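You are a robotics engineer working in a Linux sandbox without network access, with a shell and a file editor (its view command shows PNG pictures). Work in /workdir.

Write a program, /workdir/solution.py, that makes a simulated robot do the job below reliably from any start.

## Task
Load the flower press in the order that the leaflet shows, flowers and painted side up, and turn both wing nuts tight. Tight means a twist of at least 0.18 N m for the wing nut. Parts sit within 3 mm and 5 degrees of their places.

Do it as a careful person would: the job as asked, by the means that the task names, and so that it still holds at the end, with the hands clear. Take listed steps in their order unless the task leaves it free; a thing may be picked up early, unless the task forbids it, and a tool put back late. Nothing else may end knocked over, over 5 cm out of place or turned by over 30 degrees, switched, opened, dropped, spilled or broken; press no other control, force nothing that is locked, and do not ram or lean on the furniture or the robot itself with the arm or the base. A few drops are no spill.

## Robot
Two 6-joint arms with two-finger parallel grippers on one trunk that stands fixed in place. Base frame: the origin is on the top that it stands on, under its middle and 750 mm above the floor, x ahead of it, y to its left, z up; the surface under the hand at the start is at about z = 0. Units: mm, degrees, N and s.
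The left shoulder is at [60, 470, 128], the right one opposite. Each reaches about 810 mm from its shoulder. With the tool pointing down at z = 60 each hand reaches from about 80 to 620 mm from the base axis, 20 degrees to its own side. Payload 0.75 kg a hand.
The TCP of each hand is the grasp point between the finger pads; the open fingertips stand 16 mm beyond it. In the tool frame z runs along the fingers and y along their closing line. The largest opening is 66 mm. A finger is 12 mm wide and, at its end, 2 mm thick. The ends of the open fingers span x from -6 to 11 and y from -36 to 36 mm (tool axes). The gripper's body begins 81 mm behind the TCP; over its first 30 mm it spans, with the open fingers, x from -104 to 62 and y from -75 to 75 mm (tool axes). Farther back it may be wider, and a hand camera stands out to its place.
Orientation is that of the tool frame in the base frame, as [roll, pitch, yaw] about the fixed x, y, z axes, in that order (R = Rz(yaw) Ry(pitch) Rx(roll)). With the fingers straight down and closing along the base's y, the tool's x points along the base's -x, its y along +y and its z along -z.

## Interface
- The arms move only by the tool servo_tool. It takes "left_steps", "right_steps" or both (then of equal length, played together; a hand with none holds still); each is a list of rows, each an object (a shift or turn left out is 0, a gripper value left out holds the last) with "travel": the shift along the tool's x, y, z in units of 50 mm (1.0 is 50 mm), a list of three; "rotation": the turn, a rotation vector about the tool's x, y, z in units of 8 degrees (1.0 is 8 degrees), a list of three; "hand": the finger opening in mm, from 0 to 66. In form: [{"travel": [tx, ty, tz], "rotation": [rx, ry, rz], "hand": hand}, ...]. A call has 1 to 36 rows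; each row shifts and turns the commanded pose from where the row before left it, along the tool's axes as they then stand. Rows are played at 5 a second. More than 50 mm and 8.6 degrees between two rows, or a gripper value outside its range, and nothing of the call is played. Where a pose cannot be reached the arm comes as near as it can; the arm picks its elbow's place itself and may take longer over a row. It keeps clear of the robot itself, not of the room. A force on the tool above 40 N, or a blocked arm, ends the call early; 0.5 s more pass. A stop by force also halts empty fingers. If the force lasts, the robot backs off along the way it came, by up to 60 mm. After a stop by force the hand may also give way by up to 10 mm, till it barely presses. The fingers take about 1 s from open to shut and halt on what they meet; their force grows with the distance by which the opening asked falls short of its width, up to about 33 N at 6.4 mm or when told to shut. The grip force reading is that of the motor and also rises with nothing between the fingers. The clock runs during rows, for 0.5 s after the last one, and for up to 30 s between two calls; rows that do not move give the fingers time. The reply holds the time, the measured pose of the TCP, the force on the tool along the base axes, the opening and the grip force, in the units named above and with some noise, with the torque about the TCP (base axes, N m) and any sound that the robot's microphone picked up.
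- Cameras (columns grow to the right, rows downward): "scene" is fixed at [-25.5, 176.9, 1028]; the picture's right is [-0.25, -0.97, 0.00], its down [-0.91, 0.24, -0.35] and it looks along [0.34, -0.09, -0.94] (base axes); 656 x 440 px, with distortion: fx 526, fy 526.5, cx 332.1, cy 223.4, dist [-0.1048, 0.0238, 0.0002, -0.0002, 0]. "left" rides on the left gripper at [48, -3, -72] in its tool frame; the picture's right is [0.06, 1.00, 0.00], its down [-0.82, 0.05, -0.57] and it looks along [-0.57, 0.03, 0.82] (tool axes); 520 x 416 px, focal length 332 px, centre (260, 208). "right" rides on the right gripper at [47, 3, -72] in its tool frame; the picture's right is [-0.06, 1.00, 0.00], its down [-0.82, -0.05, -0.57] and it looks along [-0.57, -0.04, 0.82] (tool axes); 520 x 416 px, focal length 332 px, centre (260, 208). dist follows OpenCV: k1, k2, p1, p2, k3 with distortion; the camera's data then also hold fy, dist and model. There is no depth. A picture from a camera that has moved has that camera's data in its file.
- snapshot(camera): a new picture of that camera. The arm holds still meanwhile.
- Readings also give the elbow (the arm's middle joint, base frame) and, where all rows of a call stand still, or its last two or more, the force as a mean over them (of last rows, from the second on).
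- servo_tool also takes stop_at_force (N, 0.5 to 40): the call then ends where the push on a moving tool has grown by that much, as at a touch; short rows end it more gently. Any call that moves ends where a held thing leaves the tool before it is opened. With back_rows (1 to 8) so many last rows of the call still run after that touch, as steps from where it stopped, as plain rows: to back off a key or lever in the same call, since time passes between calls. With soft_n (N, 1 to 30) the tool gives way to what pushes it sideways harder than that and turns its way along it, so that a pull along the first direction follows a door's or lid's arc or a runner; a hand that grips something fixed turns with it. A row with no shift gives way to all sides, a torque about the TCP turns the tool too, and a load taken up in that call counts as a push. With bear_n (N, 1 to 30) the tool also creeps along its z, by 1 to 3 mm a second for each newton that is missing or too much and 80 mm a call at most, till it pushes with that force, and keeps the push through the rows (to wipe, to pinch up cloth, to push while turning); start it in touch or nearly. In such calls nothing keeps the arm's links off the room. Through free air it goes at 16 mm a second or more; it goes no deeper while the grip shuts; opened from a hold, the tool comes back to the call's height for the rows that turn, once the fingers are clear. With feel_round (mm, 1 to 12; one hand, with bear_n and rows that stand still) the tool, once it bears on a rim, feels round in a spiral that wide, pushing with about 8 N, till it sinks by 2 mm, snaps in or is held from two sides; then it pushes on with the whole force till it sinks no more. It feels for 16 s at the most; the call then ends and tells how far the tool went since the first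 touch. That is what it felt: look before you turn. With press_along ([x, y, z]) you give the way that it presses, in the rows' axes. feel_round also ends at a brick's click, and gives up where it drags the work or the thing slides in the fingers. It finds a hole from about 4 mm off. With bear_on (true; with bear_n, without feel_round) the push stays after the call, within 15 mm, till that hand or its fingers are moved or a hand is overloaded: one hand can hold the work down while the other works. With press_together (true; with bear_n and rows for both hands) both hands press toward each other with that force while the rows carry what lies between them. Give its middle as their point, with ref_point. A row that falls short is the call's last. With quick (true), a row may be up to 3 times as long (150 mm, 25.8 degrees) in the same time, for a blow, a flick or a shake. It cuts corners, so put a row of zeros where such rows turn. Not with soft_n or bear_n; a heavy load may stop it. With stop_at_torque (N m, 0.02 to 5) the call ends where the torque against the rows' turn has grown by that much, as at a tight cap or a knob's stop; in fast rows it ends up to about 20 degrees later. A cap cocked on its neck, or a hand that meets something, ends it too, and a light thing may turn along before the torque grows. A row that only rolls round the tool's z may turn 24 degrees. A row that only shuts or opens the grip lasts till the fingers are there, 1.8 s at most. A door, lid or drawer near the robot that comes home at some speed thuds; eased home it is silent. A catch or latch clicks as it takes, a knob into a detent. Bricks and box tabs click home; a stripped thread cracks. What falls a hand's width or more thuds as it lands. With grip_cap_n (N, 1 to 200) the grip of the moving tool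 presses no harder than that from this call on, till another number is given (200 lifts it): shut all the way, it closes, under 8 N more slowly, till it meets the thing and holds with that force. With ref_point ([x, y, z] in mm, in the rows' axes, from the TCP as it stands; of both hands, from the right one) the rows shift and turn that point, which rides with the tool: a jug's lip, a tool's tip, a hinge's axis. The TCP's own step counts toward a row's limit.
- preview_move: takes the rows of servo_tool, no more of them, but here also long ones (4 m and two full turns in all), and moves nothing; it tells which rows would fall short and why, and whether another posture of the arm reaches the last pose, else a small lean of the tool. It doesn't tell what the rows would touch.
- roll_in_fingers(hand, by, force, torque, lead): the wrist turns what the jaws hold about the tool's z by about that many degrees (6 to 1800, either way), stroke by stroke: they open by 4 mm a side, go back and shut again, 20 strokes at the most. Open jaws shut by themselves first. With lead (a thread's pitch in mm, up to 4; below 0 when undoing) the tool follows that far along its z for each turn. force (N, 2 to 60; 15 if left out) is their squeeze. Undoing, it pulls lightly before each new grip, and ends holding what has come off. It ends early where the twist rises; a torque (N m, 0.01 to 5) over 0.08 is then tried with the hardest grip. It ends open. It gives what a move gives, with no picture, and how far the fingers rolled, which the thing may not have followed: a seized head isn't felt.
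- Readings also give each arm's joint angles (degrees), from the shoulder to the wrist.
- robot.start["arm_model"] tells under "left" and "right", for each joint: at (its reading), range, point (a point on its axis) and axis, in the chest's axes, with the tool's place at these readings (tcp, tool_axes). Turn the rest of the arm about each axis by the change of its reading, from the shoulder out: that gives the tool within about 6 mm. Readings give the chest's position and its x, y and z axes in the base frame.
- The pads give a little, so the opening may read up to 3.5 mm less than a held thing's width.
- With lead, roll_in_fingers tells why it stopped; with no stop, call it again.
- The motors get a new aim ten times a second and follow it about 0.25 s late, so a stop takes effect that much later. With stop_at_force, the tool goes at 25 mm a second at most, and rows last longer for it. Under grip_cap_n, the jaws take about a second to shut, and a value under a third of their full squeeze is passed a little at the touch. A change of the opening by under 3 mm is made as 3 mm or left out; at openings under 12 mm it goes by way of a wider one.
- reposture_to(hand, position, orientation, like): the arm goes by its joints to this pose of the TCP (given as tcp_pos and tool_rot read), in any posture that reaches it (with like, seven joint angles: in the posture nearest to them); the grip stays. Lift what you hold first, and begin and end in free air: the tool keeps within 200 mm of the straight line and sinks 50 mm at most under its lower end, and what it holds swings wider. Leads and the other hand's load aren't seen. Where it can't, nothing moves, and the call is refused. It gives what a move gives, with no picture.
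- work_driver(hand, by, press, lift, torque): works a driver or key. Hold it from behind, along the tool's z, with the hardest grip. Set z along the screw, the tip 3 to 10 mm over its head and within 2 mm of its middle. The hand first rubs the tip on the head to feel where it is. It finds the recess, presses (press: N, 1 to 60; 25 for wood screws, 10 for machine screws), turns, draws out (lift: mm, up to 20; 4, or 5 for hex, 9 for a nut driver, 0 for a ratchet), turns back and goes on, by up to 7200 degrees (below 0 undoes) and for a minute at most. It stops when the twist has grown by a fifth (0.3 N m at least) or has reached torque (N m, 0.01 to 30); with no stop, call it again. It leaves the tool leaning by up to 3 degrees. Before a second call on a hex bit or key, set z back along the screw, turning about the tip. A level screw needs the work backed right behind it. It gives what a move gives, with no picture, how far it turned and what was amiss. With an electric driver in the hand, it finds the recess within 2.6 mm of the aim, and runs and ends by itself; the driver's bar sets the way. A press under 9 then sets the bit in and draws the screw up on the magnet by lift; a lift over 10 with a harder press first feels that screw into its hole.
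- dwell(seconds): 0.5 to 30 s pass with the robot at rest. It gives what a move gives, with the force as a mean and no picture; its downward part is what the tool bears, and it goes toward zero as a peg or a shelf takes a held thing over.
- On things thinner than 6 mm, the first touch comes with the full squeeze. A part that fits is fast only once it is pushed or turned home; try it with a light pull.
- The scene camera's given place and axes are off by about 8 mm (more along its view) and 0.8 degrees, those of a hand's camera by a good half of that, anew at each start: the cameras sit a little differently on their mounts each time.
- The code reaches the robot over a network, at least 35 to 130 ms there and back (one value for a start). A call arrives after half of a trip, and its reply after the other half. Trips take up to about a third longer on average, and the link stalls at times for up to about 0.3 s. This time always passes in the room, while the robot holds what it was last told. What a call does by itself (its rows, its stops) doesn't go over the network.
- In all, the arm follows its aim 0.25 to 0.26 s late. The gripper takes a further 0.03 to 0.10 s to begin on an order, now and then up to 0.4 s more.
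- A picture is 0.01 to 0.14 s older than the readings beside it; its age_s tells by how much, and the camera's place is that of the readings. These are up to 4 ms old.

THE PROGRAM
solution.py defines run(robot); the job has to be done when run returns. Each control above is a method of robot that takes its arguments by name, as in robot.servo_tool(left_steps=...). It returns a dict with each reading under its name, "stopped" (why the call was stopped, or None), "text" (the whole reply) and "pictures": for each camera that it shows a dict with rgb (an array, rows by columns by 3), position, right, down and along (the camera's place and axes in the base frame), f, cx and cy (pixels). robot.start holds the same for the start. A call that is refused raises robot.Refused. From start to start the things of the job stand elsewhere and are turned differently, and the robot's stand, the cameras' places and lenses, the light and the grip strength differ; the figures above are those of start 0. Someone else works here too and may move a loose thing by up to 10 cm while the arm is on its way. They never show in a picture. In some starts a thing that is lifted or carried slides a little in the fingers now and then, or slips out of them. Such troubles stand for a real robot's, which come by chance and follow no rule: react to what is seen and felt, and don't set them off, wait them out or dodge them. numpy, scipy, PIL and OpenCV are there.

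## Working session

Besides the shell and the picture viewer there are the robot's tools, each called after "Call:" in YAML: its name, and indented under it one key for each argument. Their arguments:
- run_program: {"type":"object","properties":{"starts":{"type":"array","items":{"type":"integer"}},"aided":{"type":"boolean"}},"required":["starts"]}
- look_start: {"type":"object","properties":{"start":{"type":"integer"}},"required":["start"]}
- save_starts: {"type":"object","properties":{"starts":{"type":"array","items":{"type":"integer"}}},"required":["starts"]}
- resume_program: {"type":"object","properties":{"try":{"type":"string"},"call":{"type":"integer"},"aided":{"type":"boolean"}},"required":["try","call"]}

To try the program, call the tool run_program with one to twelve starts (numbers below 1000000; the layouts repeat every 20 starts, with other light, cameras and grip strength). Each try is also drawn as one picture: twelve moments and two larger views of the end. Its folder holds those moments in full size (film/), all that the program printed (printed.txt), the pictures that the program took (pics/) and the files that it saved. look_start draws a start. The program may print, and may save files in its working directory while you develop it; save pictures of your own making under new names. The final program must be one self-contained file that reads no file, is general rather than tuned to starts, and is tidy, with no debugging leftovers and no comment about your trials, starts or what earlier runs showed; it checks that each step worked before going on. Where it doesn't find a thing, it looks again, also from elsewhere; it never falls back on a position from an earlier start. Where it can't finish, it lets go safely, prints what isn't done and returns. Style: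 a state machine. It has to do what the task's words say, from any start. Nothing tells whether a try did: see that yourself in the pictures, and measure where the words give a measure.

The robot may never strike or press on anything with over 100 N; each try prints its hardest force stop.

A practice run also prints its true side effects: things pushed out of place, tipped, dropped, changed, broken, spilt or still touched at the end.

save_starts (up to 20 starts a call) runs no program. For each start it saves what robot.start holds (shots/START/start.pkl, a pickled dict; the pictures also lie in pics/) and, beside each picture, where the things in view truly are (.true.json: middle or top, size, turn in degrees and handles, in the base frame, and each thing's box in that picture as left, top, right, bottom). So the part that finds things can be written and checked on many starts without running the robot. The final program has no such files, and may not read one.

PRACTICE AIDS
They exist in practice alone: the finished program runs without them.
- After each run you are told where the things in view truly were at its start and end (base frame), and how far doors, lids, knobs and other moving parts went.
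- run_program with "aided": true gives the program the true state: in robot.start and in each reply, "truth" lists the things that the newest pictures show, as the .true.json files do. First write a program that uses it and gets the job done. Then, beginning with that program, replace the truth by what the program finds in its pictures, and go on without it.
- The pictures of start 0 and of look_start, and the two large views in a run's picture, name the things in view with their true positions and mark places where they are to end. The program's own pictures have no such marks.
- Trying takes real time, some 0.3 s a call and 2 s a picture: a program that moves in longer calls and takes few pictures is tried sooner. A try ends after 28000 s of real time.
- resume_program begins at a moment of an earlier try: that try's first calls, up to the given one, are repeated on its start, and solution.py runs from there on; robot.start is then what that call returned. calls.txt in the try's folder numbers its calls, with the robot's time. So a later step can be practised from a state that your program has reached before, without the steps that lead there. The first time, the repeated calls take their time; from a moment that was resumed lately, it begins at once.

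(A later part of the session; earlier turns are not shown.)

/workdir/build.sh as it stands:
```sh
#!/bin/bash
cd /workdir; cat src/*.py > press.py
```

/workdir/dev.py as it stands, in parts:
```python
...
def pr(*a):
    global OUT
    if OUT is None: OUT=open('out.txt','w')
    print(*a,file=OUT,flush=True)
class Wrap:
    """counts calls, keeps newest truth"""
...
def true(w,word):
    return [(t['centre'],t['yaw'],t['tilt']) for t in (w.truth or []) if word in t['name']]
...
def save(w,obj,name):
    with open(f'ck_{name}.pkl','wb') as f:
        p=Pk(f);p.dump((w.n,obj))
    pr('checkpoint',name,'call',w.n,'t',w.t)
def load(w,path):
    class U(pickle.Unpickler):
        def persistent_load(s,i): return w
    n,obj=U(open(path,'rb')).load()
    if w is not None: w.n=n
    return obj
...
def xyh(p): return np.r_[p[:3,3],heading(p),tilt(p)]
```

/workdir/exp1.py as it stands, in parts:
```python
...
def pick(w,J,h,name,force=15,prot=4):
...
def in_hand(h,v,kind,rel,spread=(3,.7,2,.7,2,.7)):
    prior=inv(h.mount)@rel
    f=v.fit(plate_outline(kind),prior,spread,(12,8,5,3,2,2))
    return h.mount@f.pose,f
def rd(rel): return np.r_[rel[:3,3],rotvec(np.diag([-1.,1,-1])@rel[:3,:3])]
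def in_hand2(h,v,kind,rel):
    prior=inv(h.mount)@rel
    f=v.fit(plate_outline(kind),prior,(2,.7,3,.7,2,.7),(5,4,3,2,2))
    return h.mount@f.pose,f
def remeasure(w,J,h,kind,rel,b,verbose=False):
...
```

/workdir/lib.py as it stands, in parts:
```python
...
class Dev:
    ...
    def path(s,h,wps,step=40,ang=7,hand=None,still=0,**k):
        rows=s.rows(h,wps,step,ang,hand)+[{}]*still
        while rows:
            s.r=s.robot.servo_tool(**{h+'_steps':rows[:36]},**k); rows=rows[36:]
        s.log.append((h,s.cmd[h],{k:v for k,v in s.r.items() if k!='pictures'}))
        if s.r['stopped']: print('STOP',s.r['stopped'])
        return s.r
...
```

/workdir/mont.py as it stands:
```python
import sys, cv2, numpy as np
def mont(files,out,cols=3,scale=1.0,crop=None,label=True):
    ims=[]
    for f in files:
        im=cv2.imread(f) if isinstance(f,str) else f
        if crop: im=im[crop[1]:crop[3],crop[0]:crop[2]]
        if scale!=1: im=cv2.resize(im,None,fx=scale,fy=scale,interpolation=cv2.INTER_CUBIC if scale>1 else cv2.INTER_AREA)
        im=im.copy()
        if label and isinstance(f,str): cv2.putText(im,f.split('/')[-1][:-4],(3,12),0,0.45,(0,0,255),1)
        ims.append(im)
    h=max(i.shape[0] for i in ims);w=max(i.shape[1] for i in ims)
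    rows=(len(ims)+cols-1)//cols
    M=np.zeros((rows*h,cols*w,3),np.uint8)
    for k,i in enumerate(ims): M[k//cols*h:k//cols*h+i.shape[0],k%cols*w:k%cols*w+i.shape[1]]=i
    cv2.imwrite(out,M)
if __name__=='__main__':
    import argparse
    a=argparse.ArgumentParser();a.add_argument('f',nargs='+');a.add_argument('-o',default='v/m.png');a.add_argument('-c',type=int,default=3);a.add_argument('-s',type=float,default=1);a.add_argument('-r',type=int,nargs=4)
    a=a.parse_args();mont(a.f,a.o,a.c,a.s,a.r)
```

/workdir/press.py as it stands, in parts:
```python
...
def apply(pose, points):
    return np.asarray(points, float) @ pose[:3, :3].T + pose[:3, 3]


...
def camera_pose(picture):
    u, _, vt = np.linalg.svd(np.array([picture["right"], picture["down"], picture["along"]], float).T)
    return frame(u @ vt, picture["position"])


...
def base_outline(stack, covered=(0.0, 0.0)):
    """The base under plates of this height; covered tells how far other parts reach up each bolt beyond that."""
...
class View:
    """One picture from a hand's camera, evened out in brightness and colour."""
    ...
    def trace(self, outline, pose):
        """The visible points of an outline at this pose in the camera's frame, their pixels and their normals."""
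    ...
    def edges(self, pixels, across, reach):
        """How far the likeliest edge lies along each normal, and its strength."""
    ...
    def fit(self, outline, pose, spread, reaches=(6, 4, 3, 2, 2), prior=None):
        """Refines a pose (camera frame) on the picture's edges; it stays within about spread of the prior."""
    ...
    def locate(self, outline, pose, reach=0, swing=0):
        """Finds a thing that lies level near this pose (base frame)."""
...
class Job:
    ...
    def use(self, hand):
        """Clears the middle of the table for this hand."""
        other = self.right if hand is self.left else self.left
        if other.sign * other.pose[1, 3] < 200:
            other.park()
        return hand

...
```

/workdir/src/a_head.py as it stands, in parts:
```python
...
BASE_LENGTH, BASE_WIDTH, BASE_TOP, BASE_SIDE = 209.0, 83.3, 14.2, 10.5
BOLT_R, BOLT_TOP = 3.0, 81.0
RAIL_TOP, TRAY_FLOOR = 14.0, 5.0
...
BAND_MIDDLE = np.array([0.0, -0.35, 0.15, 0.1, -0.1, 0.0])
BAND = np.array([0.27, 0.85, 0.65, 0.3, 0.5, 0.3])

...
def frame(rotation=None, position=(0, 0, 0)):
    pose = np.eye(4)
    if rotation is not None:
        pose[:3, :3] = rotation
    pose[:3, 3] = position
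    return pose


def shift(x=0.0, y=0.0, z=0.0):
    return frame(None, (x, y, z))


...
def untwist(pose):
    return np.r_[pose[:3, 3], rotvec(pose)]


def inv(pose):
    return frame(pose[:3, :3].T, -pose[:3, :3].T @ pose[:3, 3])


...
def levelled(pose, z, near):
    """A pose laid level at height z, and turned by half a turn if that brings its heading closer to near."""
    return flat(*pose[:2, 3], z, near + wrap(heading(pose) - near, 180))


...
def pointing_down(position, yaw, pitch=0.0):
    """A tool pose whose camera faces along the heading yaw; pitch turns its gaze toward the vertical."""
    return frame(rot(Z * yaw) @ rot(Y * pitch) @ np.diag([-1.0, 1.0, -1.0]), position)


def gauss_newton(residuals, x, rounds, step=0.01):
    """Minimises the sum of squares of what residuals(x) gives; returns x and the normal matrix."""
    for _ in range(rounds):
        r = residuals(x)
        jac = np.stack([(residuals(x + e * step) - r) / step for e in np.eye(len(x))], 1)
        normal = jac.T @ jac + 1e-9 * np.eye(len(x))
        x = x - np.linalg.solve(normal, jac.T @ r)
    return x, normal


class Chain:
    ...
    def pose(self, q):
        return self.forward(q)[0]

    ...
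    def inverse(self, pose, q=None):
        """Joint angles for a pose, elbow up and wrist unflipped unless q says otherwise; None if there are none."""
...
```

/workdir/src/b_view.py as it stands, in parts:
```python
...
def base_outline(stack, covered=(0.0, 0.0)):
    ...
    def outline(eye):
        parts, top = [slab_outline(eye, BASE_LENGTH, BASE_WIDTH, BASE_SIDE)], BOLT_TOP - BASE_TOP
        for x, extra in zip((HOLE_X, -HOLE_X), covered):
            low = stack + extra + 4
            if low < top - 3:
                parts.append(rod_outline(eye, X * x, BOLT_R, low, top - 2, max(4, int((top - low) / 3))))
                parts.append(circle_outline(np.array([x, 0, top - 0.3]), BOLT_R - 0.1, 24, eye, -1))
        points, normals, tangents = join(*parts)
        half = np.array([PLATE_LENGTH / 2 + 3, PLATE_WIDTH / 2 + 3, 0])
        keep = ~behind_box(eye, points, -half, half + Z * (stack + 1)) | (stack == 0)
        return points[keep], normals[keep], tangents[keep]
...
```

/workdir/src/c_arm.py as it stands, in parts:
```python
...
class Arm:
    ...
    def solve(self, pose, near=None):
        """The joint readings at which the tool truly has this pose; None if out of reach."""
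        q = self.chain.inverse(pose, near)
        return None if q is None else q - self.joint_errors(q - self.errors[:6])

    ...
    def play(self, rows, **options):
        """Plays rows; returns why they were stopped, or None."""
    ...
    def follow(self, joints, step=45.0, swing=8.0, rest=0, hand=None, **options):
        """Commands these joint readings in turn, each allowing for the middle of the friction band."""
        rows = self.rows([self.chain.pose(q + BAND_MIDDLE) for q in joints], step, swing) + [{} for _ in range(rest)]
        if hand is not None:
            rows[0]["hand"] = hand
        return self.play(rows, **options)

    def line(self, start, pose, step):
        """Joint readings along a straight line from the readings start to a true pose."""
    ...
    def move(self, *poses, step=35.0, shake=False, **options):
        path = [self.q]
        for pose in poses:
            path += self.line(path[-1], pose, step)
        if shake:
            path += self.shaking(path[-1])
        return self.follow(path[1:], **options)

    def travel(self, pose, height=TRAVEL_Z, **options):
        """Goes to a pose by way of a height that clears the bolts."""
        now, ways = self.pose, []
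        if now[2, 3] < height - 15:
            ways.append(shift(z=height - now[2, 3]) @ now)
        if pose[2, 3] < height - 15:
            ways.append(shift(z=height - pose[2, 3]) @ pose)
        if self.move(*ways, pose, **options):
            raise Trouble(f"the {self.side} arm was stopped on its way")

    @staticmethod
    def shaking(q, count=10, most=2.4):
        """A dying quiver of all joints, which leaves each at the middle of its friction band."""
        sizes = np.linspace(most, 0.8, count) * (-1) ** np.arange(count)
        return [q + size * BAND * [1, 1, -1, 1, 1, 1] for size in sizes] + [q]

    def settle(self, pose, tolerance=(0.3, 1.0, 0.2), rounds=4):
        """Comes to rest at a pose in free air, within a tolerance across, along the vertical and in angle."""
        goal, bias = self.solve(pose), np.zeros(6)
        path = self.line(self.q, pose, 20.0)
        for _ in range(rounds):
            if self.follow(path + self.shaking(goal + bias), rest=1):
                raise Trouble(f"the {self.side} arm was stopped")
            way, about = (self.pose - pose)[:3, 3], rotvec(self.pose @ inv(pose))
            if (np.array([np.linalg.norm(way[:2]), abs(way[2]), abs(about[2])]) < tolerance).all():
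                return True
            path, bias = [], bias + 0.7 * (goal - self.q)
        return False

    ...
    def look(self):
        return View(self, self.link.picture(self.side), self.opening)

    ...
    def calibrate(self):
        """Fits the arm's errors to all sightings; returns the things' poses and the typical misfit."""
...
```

Call:
resume_program:
  try: "009_start3"
  call: 85
  aided: true

```text
start 3: the program ran to its end; ended at 253 s after 47 calls; force stops 0; side effects: none; picture: runs/012_start3/film.png
truly, at the start (base frame, mm): flower press base middle [294.0, -68.0, 41.0], turned 74.0 degrees; corrugated card middle [245.0, 220.0, 16.0], turned -89.0 degrees; lavender blotter middle [395.0, -320.0, 16.0], turned -91.0 degrees; corrugated card middle [319.0, 220.0, 16.0], turned -90.0 degrees; fern blotter middle [245.0, -320.0, 16.0], turned -90.0 degrees; corrugated card middle [395.0, 220.0, 16.0], turned -91.0 degrees; daisy blotter middle [319.0, -320.0, 16.0], turned -89.0 degrees; corrugated card middle [469.0, 220.0, 16.0], turned -92.0 degrees; painted top board middle [469.0, -320.0, 19.0], turned -90.0 degrees; bobbin spacer middle [465.0, 400.0, 7.0], turned -47.0 degrees; washer middle [247.0, -450.0, 15.0], turned -90.0 degrees; bobbin spacer middle [386.0, 370.0, 12.0], turned -90.0 degrees; washer middle [302.0, -450.0, 15.0], turned -90.0 degrees; wing nut middle [340.0, -445.0, 12.0], turned 135.0 degrees; wing nut middle [533.0, -335.0, 6.0], turned 9.0 degrees; blotter tray middle [357.0, -355.0, 9.0], turned -90.0 degrees
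truly, at the end (base frame, mm): flower press base middle [278.0, -5.0, 41.0], turned 9.0 degrees; corrugated card middle [245.0, 220.0, 16.0], turned -89.0 degrees; lavender blotter middle [395.0, -320.0, 16.0], turned -91.0 degrees; corrugated card middle [319.0, 220.0, 16.0], turned -90.0 degrees; fern blotter middle [245.0, -320.0, 16.0], turned -90.0 degrees; corrugated card middle [395.0, 220.0, 16.0], turned -91.0 degrees; daisy blotter middle [319.0, -320.0, 16.0], turned -89.0 degrees; corrugated card middle [469.0, 220.0, 16.0], turned -92.0 degrees; painted top board middle [469.0, -320.0, 19.0], turned -90.0 degrees; bobbin spacer middle [465.0, 400.0, 7.0], turned -47.0 degrees; bobbin spacer middle [386.0, 370.0, 12.0], turned -90.0 degrees; washer middle [302.0, -450.0, 15.0], turned -90.0 degrees; wing nut middle [340.0, -445.0, 12.0], turned 135.0 degrees; wing nut middle [533.0, -335.0, 6.0], turned 9.0 degrees; blotter tray middle [357.0, -355.0, 9.0], turned -90.0 degrees; card tray middle [357.0, 255.0, 7.0], turned -90.0 degrees
```

```bash
cd /workdir; d=$(ls -d runs/* | tail -1); echo $d; cat $d/out.txt
```

```text
runs/012_start3
2 [-1.12 -1.76  8.79] [-0.19  0.38  0.56  0.1  -0.29 -0.09] [-0.  -0.  -0.4]
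2 [-2.41 -1.78  6.85] [-0.37  0.41  0.14  0.23  0.05 -0.28] [ 0.1  0.1 -0.4]
2 [-2.85 -2.46  7.29] [-0.32  0.31  0.4  -0.08 -0.12 -0.21] [ 0.   0.1 -0.4]
2 [-1.89 -3.01  3.53] [-0.34 -0.29  0.72  0.14 -0.19 -0.23] [-0.  -0.  -0.2]
2 [-2.62 -2.72  1.55] [-0.34 -0.06 -0.06 -0.02  0.52 -0.4 ] [-0.1  0.1 -0.3]
4 [-3.45 -3.31  2.22] [-0.39 -0.23  0.37 -0.18  0.1  -0.34] [-0.   0.  -0.2]
4 [-4.34 -2.75  2.27] [-0.58 -0.28  0.47  0.14 -0.25 -0.67] [ 0.   0.1 -0.4]
4 [-2.08 -3.53  7.02] [-0.34 -0.08  1.02  0.04 -0.41 -0.25] [-0.1  0.2 -1.5]
4 [-3.14 -3.35  0.59] [-0.41 -0.64  0.76 -0.05 -0.26 -0.28] [-0.  -0.  -0.3]
4 [-2.44 -3.1  -0.09] [-0.32 -0.86  1.01 -0.08 -0.52 -0.28] [ 0.   0.2 -0.5]
8 [-2.59 -3.59  6.1 ] [-0.39  0.03  0.66  0.01 -0.06 -0.38] [ 0.   0.1 -0.4]
8 [-2.75 -3.55  1.37] [-0.39 -0.51  0.69 -0.02 -0.1  -0.26] [ 0.1  0.  -0.2]
8 [-3.29 -3.05  4.14] [-0.4  -0.12  0.54 -0.08 -0.15 -0.38] [ 0.   0.1 -0.3]
8 [-1.88 -4.43  7.27] [-0.4  -0.26  1.38  0.14 -0.56 -0.4 ] [ 0.1  0.1 -0.4]
8 [-0.82 -3.07  1.38] [-0.22 -0.65  0.94  0.11 -0.27 -0.11] [ 0.1 -0.  -0.2]
```

```bash
cd /workdir && cat > solution.py <<'EOF'
import sys; sys.path.insert(0,'/workdir')
from exp1 import *
def run(robot):
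    w=Wrap(robot); J=load(w,'/workdir/runs/009_start3/ck_ready.pkl')
    h=J.use(J.left)
    g=pointing_down((275,-5,125),5)
    h.travel(shift(z=30)@g)
    def lag(): return h.chain.inverse(h.aim,h.q)-h.q
    B=np.array([.4,.7,-.8,.35,.5,.4])
    alt=lambda a,b,n: np.linspace(a,b,n)*(-1)**np.arange(n)
    designs={'alt5-1x14':alt(5,1,14),'alt3.5-1x20':alt(3.5,1,20),'alt3-1.5x10':alt(3,1.5,10),'dbl2-.6x8':np.repeat(alt(2,.6,8),2),'dbl1.5-.5x12':np.repeat(alt(1.5,.5,12),2),'alt2.5-.5x30':alt(2.5,.5,30)}
    for name,sz in designs.items():
      E=[];Lg=[]
      for k in range(7):
        gg=shift(*np.random.uniform(-3,3,3))@g
        q=h.solve(gg)
        h.follow([h.solve(shift(*np.random.uniform(-8,8,3))@gg)]*2+[q+s*B for s in sz]+[q],step=49,swing=8.4)
        E.append((h.pose-gg)[:3,3]);Lg.append(lag())
      pr(name,'mean',np.mean(E,0),'sd',np.std(E,0),'lag',np.mean(Lg,0),np.std(Lg,0))
EOF
```

```text
(no output)
```

Call:
resume_program:
  try: "009_start3"
  call: 85
  aided: true

```text
start 3: the program ran to its end; ended at 391 s after 44 calls; force stops 0; side effects: none; picture: runs/013_start3/film.png
truly, at the start (base frame, mm): flower press base middle [294.0, -68.0, 41.0], turned 74.0 degrees; corrugated card middle [245.0, 220.0, 16.0], turned -89.0 degrees; lavender blotter middle [395.0, -320.0, 16.0], turned -91.0 degrees; corrugated card middle [319.0, 220.0, 16.0], turned -90.0 degrees; fern blotter middle [245.0, -320.0, 16.0], turned -90.0 degrees; corrugated card middle [395.0, 220.0, 16.0], turned -91.0 degrees; daisy blotter middle [319.0, -320.0, 16.0], turned -89.0 degrees; corrugated card middle [469.0, 220.0, 16.0], turned -92.0 degrees; painted top board middle [469.0, -320.0, 19.0], turned -90.0 degrees; bobbin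 spacer middle [465.0, 400.0, 7.0], turned -47.0 degrees; washer middle [247.0, -450.0, 15.0], turned -90.0 degrees; bobbin spacer middle [386.0, 370.0, 12.0], turned -90.0 degrees; washer middle [302.0, -450.0, 15.0], turned -90.0 degrees; wing nut middle [340.0, -445.0, 12.0], turned 135.0 degrees; wing nut middle [533.0, -335.0, 6.0], turned 9.0 degrees; blotter tray middle [357.0, -355.0, 9.0], turned -90.0 degrees
truly, at the end (base frame, mm): flower press base middle [278.0, -5.0, 41.0], turned 9.0 degrees; corrugated card middle [245.0, 220.0, 16.0], turned -89.0 degrees; lavender blotter middle [395.0, -320.0, 16.0], turned -91.0 degrees; corrugated card middle [319.0, 220.0, 16.0], turned -90.0 degrees; fern blotter middle [245.0, -320.0, 16.0], turned -90.0 degrees; corrugated card middle [395.0, 220.0, 16.0], turned -91.0 degrees; daisy blotter middle [319.0, -320.0, 16.0], turned -89.0 degrees; corrugated card middle [469.0, 220.0, 16.0], turned -92.0 degrees; painted top board middle [469.0, -320.0, 19.0], turned -90.0 degrees; bobbin spacer middle [465.0, 400.0, 7.0], turned -47.0 degrees; bobbin spacer middle [386.0, 370.0, 12.0], turned -90.0 degrees; washer middle [302.0, -450.0, 15.0], turned -90.0 degrees; wing nut middle [340.0, -445.0, 12.0], turned 135.0 degrees; wing nut middle [533.0, -335.0, 6.0], turned 9.0 degrees; blotter tray middle [357.0, -355.0, 9.0], turned -90.0 degrees; card tray middle [357.0, 255.0, 7.0], turned -90.0 degrees
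```

```bash
cd /workdir; d=$(ls -d runs/* | tail -1); echo $d; cat $d/out.txt
```

```text
runs/013_start3
alt5-1x14 mean [ 0.09  0.82 -1.13] sd [1.53 0.71 2.47] lag [-0.07 -0.17 -0.39  0.41  0.27 -0.01] [0.16 0.17 0.43 0.07 0.22 0.14]
alt3.5-1x20 mean [-0.79  0.81 -1.84] sd [0.46 0.72 1.41] lag [-0.19 -0.21 -0.45  0.48  0.24 -0.17] [0.06 0.19 0.36 0.06 0.19 0.12]
alt3-1.5x10 mean [ 0.66  1.36 -2.84] sd [1.15 0.56 0.46] lag [-0.03 -0.25 -0.57  0.52  0.4   0.01] [0.12 0.14 0.24 0.06 0.23 0.17]
dbl2-.6x8 mean [ 0.13  1.66 -3.47] sd [0.95 0.6  2.3 ] lag [-0.05 -0.31 -0.59  0.47  0.28  0.01] [0.12 0.19 0.25 0.11 0.21 0.16]
dbl1.5-.5x12 mean [ 0.2   1.14 -0.46] sd [0.7  0.77 1.41] lag [-0.07 -0.06 -0.44  0.47  0.26 -0.08] [0.04 0.13 0.36 0.05 0.19 0.19]
alt2.5-.5x30 mean [-0.71  1.44 -1.88] sd [0.52 0.77 1.1 ] lag [-0.18 -0.04 -0.75  0.56  0.42 -0.13] [0.07 0.15 0.38 0.09 0.29 0.2 ]
```

```bash
cd /workdir
python3 - <<'EOF'
s=open('/workdir/src/c_arm.py').read()
a=s.index("    @staticmethod\n    def shaking"); b=s.index("    def settle")
s=s[:a]+'''    @staticmethod
    def shaking(q, count=14):
        """A dying quiver of all joints, which leaves each near the middle of its friction band."""
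        return [q + size * BAND for size in np.linspace(3.2, 1.0, count) * (-1) ** np.arange(count)] + [q]

'''+s[b:]
s=s.replace("path, bias = [], bias + 0.7 * (goal - self.q)","path, bias = [], bias + (goal - self.q) / (count + 1.5)").replace("        for _ in range(rounds):\n            if self.follow(path","        for count in range(rounds):\n            if self.follow(path")
open('/workdir/src/c_arm.py','w').write(s)
s=open('/workdir/src/a_head.py').read()
s=s.replace("BAND = np.array([0.27, 0.85, 0.65, 0.3, 0.5, 0.3])","BAND = np.array([0.4, 0.7, -0.8, 0.35, 0.5, 0.4])")
open('/workdir/src/a_head.py','w').write(s)
EOF
./build.sh
cat > solution.py <<'EOF'
import sys; sys.path.insert(0,'/workdir')
from exp1 import *
def run(robot):
    w=Wrap(robot); J=load(w,'/workdir/runs/009_start13/ck_ready.pkl')
    h=J.use(J.left)
    name=min(h.things,key=lambda n:h.things[n][0,3])
    rel=pick(w,J,h,name,20,7); pr('expected',rd(rel))
    rel=frame(np.diag([-1.,1,-1]),[rel[0,3],0,rel[2,3]])
    rel,f=in_hand(h,h.look(),'card',rel); pr('in hand',rd(rel),f.share,f.count,h.opening)
    b=J.base=h.calibrate()[0][h.sightings[-1][1]]; b=levelled(b,BASE_TOP,0); pr('base',xyh(b))
    h.travel(shift(z=90)@b@inv(rel),height=110)
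    save(w,(J,rel),'held')
    for off in [(0,0),(3,0),(0,3),(-2,-2)]:
        rel,b=remeasure(w,J,h,'card',rel,b,True)
        tips=shift(z=BOLT_TOP-BASE_TOP+4)@b
        t=w.t; ok=h.settle(shift(z=5)@tips@shift(*off)@inv(rel),(.8,3,.3),3)
        pr(off,'settle',ok,round(w.t-t,1),untwist(inv(tips)@h.pose@rel)); t=w.t
        s=h.play([{}]*10,bear_n=4,feel_round=4); pr('     ',s,round(w.t-t,1),untwist(inv(tips)@h.pose@rel)); pr(J.link.reply['text'][:600])
        v=h.look(); pr('   true',true(w,'base'),[c for c in true(w,'card') if abs(c[0][1])<100], rd(in_hand2(h,v,'card',rel)[0]))
        h.aim=h.chain.pose(h.q+BAND_MIDDLE)
        p=h.pose; up=shift(z=125-p[2,3])@p
        pr(h.move(up,step=8), untwist(inv(up)@h.pose))
        r=h.chain.pose(h.q)
        from scipy.spatial.transform import Rotation as R
        t=w.t;J.link.reply=w.reposture_to(hand='left',position=r[:3,3].tolist(),orientation=R.from_matrix(r[:3,:3]).as_euler('xyz',degrees=True).tolist()); h.aim=r; h.play([{}]); pr('repost',w.t-t,untwist(inv(r)@h.chain.pose(h.q)))
EOF
```

```text
(no output)
```

Call:
resume_program:
  try: "009_start13"
  call: 77
  aided: true

```text
start 13: the program ran to its end; ended at 323 s after 58 calls; force stops 0; side effects: press card is still touched; picture: runs/014_start13/film.png
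truly, at the start (base frame, mm): flower press base middle [339.0, 128.0, 41.0], turned 20.0 degrees; corrugated card middle [245.0, 320.0, 16.0], turned -89.0 degrees; lavender blotter middle [395.0, -220.0, 16.0], turned -91.0 degrees; corrugated card middle [319.0, 320.0, 16.0], turned -89.0 degrees; fern blotter middle [245.0, -220.0, 16.0], turned -90.0 degrees; corrugated card middle [395.0, 320.0, 16.0], turned -91.0 degrees; daisy blotter middle [319.0, -220.0, 16.0], turned -89.0 degrees; corrugated card middle [469.0, 320.0, 16.0], turned -91.0 degrees; painted top board middle [469.0, -220.0, 19.0], turned -90.0 degrees; bobbin spacer middle [297.0, 450.0, 12.0], turned -90.0 degrees; washer middle [247.0, -350.0, 15.0], turned -90.0 degrees; bobbin spacer middle [374.0, 500.0, 7.0], turned -114.0 degrees; washer middle [302.0, -350.0, 15.0], turned -90.0 degrees; wing nut middle [396.0, -340.0, 12.0], turned -171.0 degrees; wing nut middle [607.0, -357.0, 6.0], turned -57.0 degrees; blotter tray middle [357.0, -255.0, 9.0], turned -90.0 degrees
truly, at the end (base frame, mm): flower press base middle [277.0, 42.0, 41.0], turned 5.0 degrees; corrugated card middle [270.0, 3.0, 90.0], turned 5.0 degrees; lavender blotter middle [395.0, -220.0, 16.0], turned -91.0 degrees; corrugated card middle [319.0, 320.0, 16.0], turned -90.0 degrees; fern blotter middle [245.0, -220.0, 16.0], turned -90.0 degrees; corrugated card middle [395.0, 320.0, 16.0], turned -91.0 degrees; daisy blotter middle [319.0, -220.0, 16.0], turned -89.0 degrees; corrugated card middle [469.0, 320.0, 16.0], turned -92.0 degrees; painted top board middle [469.0, -220.0, 19.0], turned -90.0 degrees; bobbin spacer middle [297.0, 450.0, 12.0], turned -90.0 degrees; washer middle [247.0, -350.0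, 15.0], turned -90.0 degrees; washer middle [302.0, -350.0, 15.0], turned -90.0 degrees; wing nut middle [396.0, -340.0, 12.0], turned -171.0 degrees; wing nut middle [607.0, -357.0, 6.0], turned -57.0 degrees; blotter tray middle [357.0, -255.0, 9.0], turned -90.0 degrees; press leaflet middle [631.0, 66.0, 133.0], turned -92.0 degrees
```

```bash
cd /workdir; d=$(ls -d runs/* | tail -1); echo $d; grep -v '^left_\|^right_\|^chest\|^time' $d/out.txt | cut -c1-400
```

```text
runs/014_start13
plate [243.79 317.25  17.73 -88.42   0.06] 0.991869918699187 122
settle True 8.099999999999994 [ 0.28  0.25  0.21 -0.07  0.05  0.14]
grip 51.0 18.8 [-0.71 -0.56  0.29  0.02 -0.15  0.24]
expected [ 3.02 -0.26  4.8  -0.07 -0.05  0.14]
in hand [ 3.82 -0.41  5.75 -0.15  0.61  0.34] 0.8765432098765432 71 51.0
base [274.28   2.82  14.2    3.77   0.  ]
checkpoint held call 87 t 176.3
   in hand [ 3.84 -0.5   5.72 -0.14  0.66  0.41] 0.86 base [272.67   3.33  14.18   3.98   0.07] 33
   in hand [ 3.81 -0.45  5.75 -0.24  0.63  0.38] 0.94 base [272.74   2.11  14.12   3.77   0.05] 38
(0, 0) settle False 12.2 [-0.23 -0.4   1.11  0.41 -0.1  -0.11]
      stopped in row 10 (left hand): it sank and bears again, or is held from two sides; the commanded pose is now the measured one 11.1 [  6.27  -4.3  -59.71  -0.3    0.02  -0.15]
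   true [([279.0, 4.0, 41.0], 4.0, 0)] [([281.0, 3.0, 25.0], 4.0, 0)] [ 4.86 -0.44  5.16 -0.14  0.01  0.41]
None [ 1.56  3.18 13.18 -1.07  0.31 -0.19]
repost 1.8999999999999773 [ 0.44  0.83  3.11 -0.5   0.1   0.  ]
   in hand [ 4.03 -0.47  5.41 -0.19  0.17  0.39] 0.88 base [274.84   2.5   14.04   3.83   0.11] 45
   in hand [ 3.97 -0.46  5.38 -0.12  0.21  0.36] 0.91 base [271.25   1.    14.13   4.18   0.1 ] 30
(3, 0) settle False 12.2 [ 1.79  1.94  4.47  0.2  -0.03 -0.28]
      stopped in row 10 (left hand): it sank and bears again, or is held from two sides; the commanded pose is now the measured one 8.4 [  4.     3.53 -61.03   3.05  -0.2    0.91]
   true [([278.0, 38.0, 41.0], 5.0, 0)] [([278.0, 9.0, 24.0], 5.0, 4)] [ 4.34 -0.42  5.01  0.2   2.2   0.27]
None [ 1.32  0.38 13.28 -1.17  0.41 -0.04]
repost 1.6999999999999886 [ 0.16  0.41  4.45 -0.7   0.19  0.12]
   in hand [ 3.83 -0.48  5.15  0.24  2.25  0.24] 0.9 base [276.95   1.63  14.22   3.82   0.01] 2
   in hand [ 3.74 -0.46  5.15  0.26  2.27  0.22] 0.95 base [277.38   2.41  14.22   4.47   0.01] 6
(0, 3) settle False 12.2 [ 0.73  1.96  5.65 -0.15 -0.07 -0.03]
      None 22.1 [  4.93  -2.18 -58.32  -0.71  -0.15   0.84]
   true [([277.0, 42.0, 41.0], 5.0, 0)] [([284.0, 3.0, 26.0], 5.0, 1)] [ 4.35 -0.43  5.04  0.33  2.08  0.26]
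None [-5.    1.52 19.43 -2.05  0.63 -0.18]
repost 1.6000000000000227 [ 0.46  0.42  3.39 -0.4   0.2   0.01]
   in hand [ 4.   -0.48  5.21  0.37  0.97  0.16] 0.89 base [277.27   2.34  14.2    4.35   0.  ] 1
   in hand [ 3.89 -0.47  5.15  0.36  1.05  0.16] 0.94 base [278.07   2.29  14.21   5.15   0.01] 8
(-2, -2) settle False 12.2 [-1.13 -1.8   2.32  0.23  0.02 -0.11]
      None 21.8 [ -3.93  -3.45 -58.55  -0.78  -0.86   0.58]
   true [([277.0, 42.0, 41.0], 5.0, 0)] [([276.0, 2.0, 19.0], 5.0, 1)] [ 2.97 -1.63  7.37  0.41 -0.61 -0.23]
None [ 5.85  0.75 17.95 -2.23  1.24  0.42]
repost 1.7000000000000455 [ 0.52  0.32  3.89 -0.4   0.2   0.01]
```

```bash
cd /workdir
ls runs/014_start13/pics | grep png | tr '\n' ' '; python3 - <<'EOF'
import cv2,glob,numpy as np
fs=sorted(glob.glob('/workdir/runs/009_start13/pics/*left.png'))[-3:]+sorted(glob.glob('/workdir/runs/009_start13/pics/*right.png'))[-3:]
from mont import mont
mont(fs,'v/m.png',3,0.8)
EOF
```

```text
098_right.png 101_left.png 109_left.png 112_left.png 115_left.png 122_left.png 127_left.png 129_left.png 136_left.png 141_left.png 143_left.png 150_left.png 155_left.png 157_left.png 164_left.png 
```

View /workdir/v/m.png

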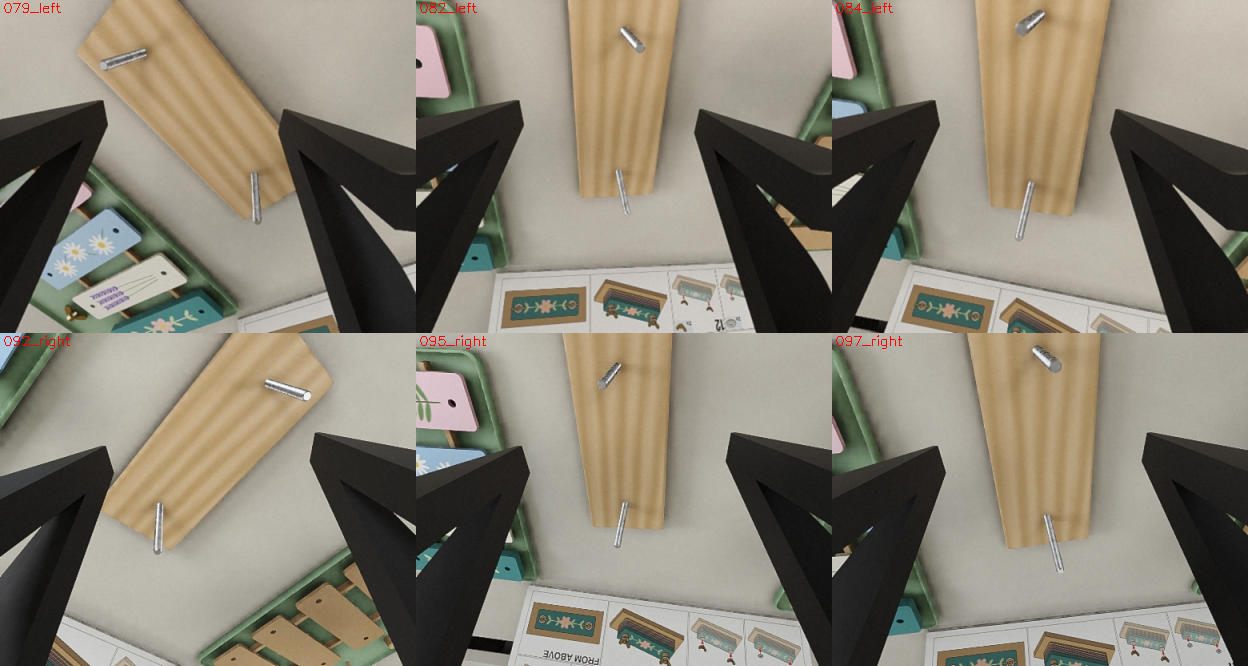

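```bash
cd /workdir && cat > off.py <<'EOF'
"""offline helpers"""
import pickle, time, json, glob, numpy as np, cv2
import press as P
from press import *
from dev import load, draw, xyh
from mont import mont
np.set_printoptions(precision=2,suppress=True,linewidth=170)
class FakeRobot:
    def __init__(s,start): s.start=start
def pic(png):
    d=json.load(open(png[:-4]+'.json')); d['rgb']=cv2.imread(png)[...,::-1].copy(); return d
def lview(h,png,opening=66.1):
    p=pic(png); q=h.chain.inverse(camera_pose(p)@inv(h.nominal_mount))
    if q is not None: h.q=q
    return View(h,p,opening)
def last(): return sorted(glob.glob('/workdir/runs/*'))[-1]
EOF
cat > t3.py <<'EOF'
from off import *
res={}
for st in (3,13):
    J=load(None,f'runs/009_start{st}/ck_ready.pkl')
    for h in J.hands:
        b=h.calibrate()[0][h.sightings[-1][1]]
        n=sum(s[1]==h.sightings[-1][1] for s in h.sightings)
        for f in sorted(glob.glob(f'runs/009_start{st}/pics/*{h.side}.png'))[-n:]:
            v=lview(h,f); fit=v.locate(base_outline(0),b)
            pts,px,ac=v.trace(base_outline(0),fit.seen); off,s=v.edges(px,ac,3)
            mm=off*apply(fit.seen,pts)[:,2]/v.f
            eye=inv(fit.seen)[:3,3]
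            for p,m,k in zip(pts,mm,s):
                if k<1.5 or abs(m)>1.2: continue
                if p[2]>66: 
                    r=np.linalg.norm(eye[:2]-p[:2]); key=('tip',int(np.degrees(np.arctan2(r,eye[2]-p[2]))//15*15))
                elif p[2]>0: key=('rod',)
                elif abs(p[0])>103: key=('end',p[2]<0)
                else: key=('side',p[2]<0)
                res.setdefault(key,[]).append(m)
            print(st,h.side,xyh(fit.pose)-xyh(b),fit.count)
for k in sorted(res): print(k,len(res[k]),np.round([np.median(res[k]),np.std(res[k])],2))
EOF
python3 t3.py
```

```text
3 left [ 0.15  0.06 -0.19 -0.01  0.27] 164
3 left [ 0.1  -0.1  -0.44  0.04  0.28] 124
3 left [ 0.3  -0.19 -1.01  0.01  0.12] 170
3 left [-0.93 -0.44 -0.09  0.07  0.24] 163
3 left [ 0.18  0.04 -0.47  0.13  0.3 ] 174
3 right [ 0.23  0.1   0.31 -0.04  0.18] 161
3 right [-0.22 -0.21 -0.06 -0.03  0.1 ] 165
3 right [ 0.03  0.05 -0.36  0.07  0.13] 139
3 right [-0.09  0.27 -0.32 -0.13  0.19] 182
3 right [-0.04 -0.05 -0.09  0.08  0.06] 157
13 left [ 0.04 -0.13 -0.49 -0.09  0.32] 183
13 left [ 0.44  0.41 -0.18  0.04  0.09] 121
13 left [ 0.09 -0.07 -0.96  0.06  0.27] 148
13 left [-0.15 -0.24  0.05  0.09  0.22] 165
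13 left [ 0.2  -0.12 -0.68  0.09  0.13] 172
13 right [ 0.61  0.27 -1.3   0.08  0.22] 145
13 right [ 0.22  0.42 -0.19 -0.04  0.26] 161
13 right [ 0.2   0.14 -1.   -0.01  0.28] 142
('end', np.False_) 314 [-0.01  0.31]
('rod',) 1284 [-0.13  0.45]
('side', np.False_) 1143 [0.02 0.14]
('side', np.True_) 147 [0.05 0.17]
('tip', 0) 98 [-0.06  0.22]
('tip', 15) 99 [-0.45  0.38]
('tip', 30) 66 [-0.8   0.35]
('tip', 45) 54 [-0.77  0.32]
```

```bash
cd /workdir && sed -i 's/BOLT_R, BOLT_TOP = 3.0, 81.0/BOLT_R, BOLT_TOP = 3.0, 80.0/' src/a_head.py && sed -i 's/top - 0.3\]), BOLT_R - 0.1/top - 0.4]), BOLT_R - 0.1/' src/b_view.py && ./build.sh && python3 t3.py | tail -8
cat >> exp1.py <<'EOF'
from scipy.spatial.transform import Rotation as SR
def anchor(w,J,h):
    r=h.chain.pose(h.q)
    J.link.reply=w.reposture_to(hand=h.side,position=r[:3,3].tolist(),orientation=SR.from_matrix(r[:3,:3]).as_euler('xyz',degrees=True).tolist()); h.aim=r
def hover(h,pose,rounds=2):
    goal,bias=h.solve(pose),np.zeros(6); path=h.line(h.q,pose,20.)
    for c in range(rounds):
        h.follow(path+h.shaking(goal+bias,12),step=49,swing=8.4)
        path,bias=[],bias+(goal-h.q)/(c+1)
    return bias
EOF
cat > solution.py <<'EOF'
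import sys; sys.path.insert(0,'/workdir')
from exp1 import *
def run(robot):
    w=Wrap(robot); J,rel=load(w,'/workdir/runs/014_start13/ck_held.pkl')
    h=J.left; b=levelled(J.base,BASE_TOP,0)
    rng=np.random.default_rng(0)
    for r in (0,1.5,2.5):
      for k in range(3):
        for var in 'ABC':
            a=rng.uniform(0,6.28); off=(r*np.cos(a),r*np.sin(a))
            rel,b=remeasure(w,J,h,'card',rel,b)
            tips=shift(z=BOLT_TOP-BASE_TOP+4)@b
            at=lambda z,x=0,y=0: shift(z=z)@tips@shift(off[0]+x,off[1]+y)@inv(rel)
            bias=hover(h,at(8)); e0=untwist(inv(tips)@h.pose@rel)
            n=24; zs=np.linspace(6,-11,n); path=[]
            for i,z in enumerate(zs):
                rad=0 if var!='C' else np.clip((i-6)/5,0,2.2)
                q=h.solve(at(z,rad*np.cos(i*2*np.pi/7),rad*np.sin(i*2*np.pi/7)))+bias
                path.append(q+(0 if var=='A' else 2.2*(-1)**i*BAND))
            s=h.follow(path+[h.solve(at(-11))+bias],step=49,swing=8.4); e=untwist(inv(tips)@h.pose@rel)
            v=h.look(); r2,f=in_hand2(h,v,'card',rel)
            pr(r,var,np.round(off,1),'hover',e0[:3],'end',e[:3],'IN ' if e[2]<-4 else 'out','slip',rd(r2)[[0,2,3,4]]-rd(rel)[[0,2,3,4]],true(w,'base'),xyh(b)[[0,1,3]],s or '')
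            up=shift(z=26+rel[2,3]+BOLT_TOP-h.pose[2,3])@h.pose
            h.move(up,step=10)
EOF
```

```text
13 left [ 0.28 -0.13 -0.66  0.11  0.14] 183
13 right [ 0.54  0.33 -1.39  0.06  0.3 ] 160
13 right [ 0.14  0.42 -0.34 -0.04  0.33] 178
13 right [ 0.27  0.17 -0.97  0.01  0.34] 149
('end', np.False_) 314 [-0.    0.23]
('rod',) 1647 [-0.12  0.44]
('side', np.False_) 1143 [0.01 0.14]
('side', np.True_) 147 [0.04 0.17]
```

Call:
resume_program:
  try: "014_start13"
  call: 87
  aided: true

```text
start 13: the program ran to its end; ended at 655 s after 243 calls; force stops 0; side effects: press card is still touched; picture: runs/015_start13/film.png
truly, at the start (base frame, mm): flower press base middle [339.0, 128.0, 41.0], turned 20.0 degrees; corrugated card middle [245.0, 320.0, 16.0], turned -89.0 degrees; lavender blotter middle [395.0, -220.0, 16.0], turned -91.0 degrees; corrugated card middle [319.0, 320.0, 16.0], turned -89.0 degrees; fern blotter middle [245.0, -220.0, 16.0], turned -90.0 degrees; corrugated card middle [395.0, 320.0, 16.0], turned -91.0 degrees; daisy blotter middle [319.0, -220.0, 16.0], turned -89.0 degrees; corrugated card middle [469.0, 320.0, 16.0], turned -91.0 degrees; painted top board middle [469.0, -220.0, 19.0], turned -90.0 degrees; bobbin spacer middle [297.0, 450.0, 12.0], turned -90.0 degrees; washer middle [247.0, -350.0, 15.0], turned -90.0 degrees; bobbin spacer middle [374.0, 500.0, 7.0], turned -114.0 degrees; washer middle [302.0, -350.0, 15.0], turned -90.0 degrees; wing nut middle [396.0, -340.0, 12.0], turned -171.0 degrees; wing nut middle [607.0, -357.0, 6.0], turned -57.0 degrees; blotter tray middle [357.0, -255.0, 9.0], turned -90.0 degrees
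truly, at the end (base frame, mm): flower press base middle [273.0, 19.0, 41.0], turned 0.0 degrees; corrugated card middle [267.0, 15.0, 100.0], turned 2.0 degrees; lavender blotter middle [395.0, -220.0, 16.0], turned -91.0 degrees; corrugated card middle [319.0, 320.0, 16.0], turned -90.0 degrees; fern blotter middle [245.0, -220.0, 16.0], turned -90.0 degrees; corrugated card middle [395.0, 320.0, 16.0], turned -91.0 degrees; daisy blotter middle [319.0, -220.0, 16.0], turned -89.0 degrees; corrugated card middle [469.0, 320.0, 16.0], turned -92.0 degrees; painted top board middle [469.0, -220.0, 19.0], turned -90.0 degrees; washer middle [247.0, -350.0, 15.0], turned -90.0 degrees; washer middle [302.0, -350.0, 15.0], turned -90.0 degrees; wing nut middle [396.0, -340.0, 12.0], turned -171.0 degrees; wing nut middle [607.0, -357.0, 6.0], turned -57.0 degrees; blotter tray middle [357.0, -255.0, 9.0], turned -90.0 degrees; press leaflet middle [631.0, 66.0, 133.0], turned -92.0 degrees; card tray middle [357.0, 355.0, 7.0], turned -90.0 degrees
```

```bash
cd /workdir; d=$(ls -d runs/* | tail -1); echo $d; cut -c1-260 $d/out.txt
```

```text
runs/015_start13
0 A [-0. -0.] hover [1.74 1.22 6.04] end [ 1.79 -1.1  -3.56] out slip [ 0.09  0.02  0.06 -0.32] [([277.0, 6.0, 41.0], 4.0, 0)] [273.84   2.73   3.77] 
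0 B [-0.  0.] hover [-0.07  0.61  6.42] end [ 1.47  0.73 -9.74] IN  slip [ 0.16 -0.    0.03 -0.35] [([276.0, 7.0, 41.0], 4.0, 0)] [273.74   3.19   3.81] 
0 C [0. 0.] hover [ 0.18 -0.53  6.96] end [ 0.83  1.52 -9.87] IN  slip [ 0.88  1.49  0.03 -1.93] [([275.0, 10.0, 41.0], 3.0, 0)] [271.98   4.93   2.02] 
0 A [0. 0.] hover [ 1.82 -0.33  9.62] end [ 1.6  -1.53 -2.15] out slip [ 3.28 -1.83 -0.13  0.32] [([274.0, 13.0, 41.0], 1.0, 0)] [271.59   6.02   1.79] 
0 B [ 0. -0.] hover [-1.92  0.28  4.11] end [-2.22 -1.7  -5.89] IN  slip [-0.21  0.1  -0.07 -4.48] [([274.0, 12.0, 41.0], 1.0, 0)] [270.34   8.73   0.67] 
0 C [ 0. -0.] hover [ 0.07 -0.31 11.2 ] end [ 0.1  -0.41 -1.84] out slip [-0.98 -1.76 -0.11  0.46] [([273.0, 14.0, 41.0], 0.0, 0)] [270.01  10.22  -0.33] 
0 A [-0. -0.] hover [-0.13 -0.18  9.23] end [-0.15 -1.55 -0.17] out slip [ 0.02 -0.01  0.01  0.16] [([273.0, 14.0, 41.0], 0.0, 0)] [270.09  10.29  -0.38] 
0 B [-0. -0.] hover [-0.2   0.02  5.53] end [ 1.64 -0.85 -0.48] out slip [-0.02 -0.16  0.01  0.55] [([273.0, 14.0, 41.0], 0.0, 0)] [270.71  10.4   -0.53] 
0 C [-0. -0.] hover [ 0.26 -0.13  6.9 ] end [-0.03 -0.52 -0.59] out slip [ 0.04 -0.3  -0.02  0.47] [([273.0, 14.0, 41.0], 0.0, 0)] [270.17  10.4    0.53] 
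1.5 A [ 1.4 -0.6] hover [ 1.27 -1.35  9.14] end [ 1.33 -2.15  1.34] out slip [-1.83  1.57  0.09  0.29] [([273.0, 14.0, 41.0], 0.0, 0)] [270.08  10.48   0.54] 
1.5 B [ 0.6 -1.4] hover [-0.71  0.13  2.57] end [ 0.19 -4.22 -0.36] out slip [-0.11 -0.21 -0.    0.49] [([273.0, 14.0, 41.0], 0.0, 0)] [270.46  10.4    0.44] 
1.5 C [1.5 0. ] hover [1.65 0.84 5.39] end [  1.71   2.63 -13.06] IN  slip [ 0.17 -0.   -0.08 -0.07] [([273.0, 16.0, 41.0], 0.0, 0)] [270.41  10.32   0.48] 
1.5 A [ 0.9 -1.2] hover [0.71 0.45 6.88] end [ 3.23 -4.29  2.58] out slip [0.21 2.58 0.01 0.42] [([273.0, 19.0, 41.0], 0.0, 0)] [270.63  10.29   0.71] 
1.5 B [1.5 0.3] hover [1.49 1.15 9.03] end [-0.87 -1.09 -0.5 ] out slip [ 0.03 -0.29  0.2   0.42] [([273.0, 19.0, 41.0], 0.0, 0)] [270.39   9.79   0.38] 
1.5 C [-0.2 -1.5] hover [ 0.43 -1.95  9.23] end [-0.08 -1.47 -0.32] out slip [-0.03 -0.2   0.1   0.47] [([273.0, 19.0, 41.0], 0.0, 0)] [270.28   8.18   1.79] 
1.5 A [0.7 1.3] hover [ 0.17  0.83 10.56] end [ 1.18 -0.65  0.65] out slip [ 0.13 -0.01  0.03 -0.04] [([273.0, 19.0, 41.0], 0.0, 0)] [269.86   8.8    1.33] 
1.5 B [ 1.  -1.1] hover [-0.46 -0.04  6.28] end [ 0.37 -2.48 -0.19] out slip [-1.79 -0.21  0.07  0.58] [([273.0, 19.0, 41.0], 0.0, 0)] [269.38   9.02   1.55] 
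1.5 C [-1.5 -0.4] hover [-2.88  0.49  6.93] end [-1.66 -0.61 -0.64] out slip [-0.   -0.38 -0.    0.59] [([273.0, 19.0, 41.0], 0.0, 0)] [270.19   9.32   1.45] 
2.5 A [-0.8  2.4] hover [-1.01  4.6   4.76] end [ 0.32 -0.36 -0.04] out slip [ 0.87  0.02 -0.02  0.35] [([273.0, 19.0, 41.0], 0.0, 0)] [270.26   9.62   1.22] 
2.5 B [-2.2  1.2] hover [-2.45  3.16  8.93] end [-2.41 -1.18 -0.1 ] out slip [ 0.02 -0.15  0.01  0.39] [([273.0, 19.0, 41.0], 0.0, 0)] [269.71   9.4    1.43] 
2.5 C [2.5 0.4] hover [ 2.34 -0.5   4.54] end [2.01 1.16 0.08] out slip [ 2.06 -0.35 -0.06  0.58] [([273.0, 19.0, 41.0], 0.0, 0)] [269.89   8.57   1.47] 
2.5 A [1.8 1.8] hover [2.05 2.73 8.18] end [2.27 1.36 0.54] out slip [ 0.01  0.11 -0.    0.64] [([273.0, 19.0, 41.0], 0.0, 0)] [270.11   8.37   1.59] 
2.5 B [-1.2 -2.2] hover [-1.51 -3.96  8.87] end [-2.25 -3.64  1.09] out slip [ 1.09 -0.18 -0.01  0.39] [([273.0, 19.0, 41.0], 0.0, 0)] [269.62   8.63   1.94] 
2.5 C [-1.5 -2. ] hover [-1.18 -2.13  5.33] end [-1.78 -3.71  1.54] out slip [ 0.29 -0.12  0.04  0.87] [([273.0, 19.0, 41.0], 0.0, 0)] [269.54   7.69   2.77] 
2.5 A [-1.9 -1.7] hover [-2.13 -2.39  9.31] end [-2.34 -2.86  1.63] out slip [-1.    0.17  0.02  0.49] [([273.0, 19.0, 41.0], 0.0, 0)] [269.3    7.39   3.32] 
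2.5 B [-1.9  1.7] hover [-0.68  1.76  8.85] end [-2.53  0.41  1.19] out slip [ 0.35 -0.01 -0.03  0.83] [([273.0, 19.0, 41.0], 0.0, 0)] [269.88   7.35   2.98] 
2.5 C [ 2.5 -0.1] hover [0.23 1.47 7.41] end [ 1.69 -2.09  1.83] out slip [-4.51  0.52  0.31  0.63] [([273.0, 19.0, 41.0], 0.0, 0)] [270.14   8.56   1.97] 
```

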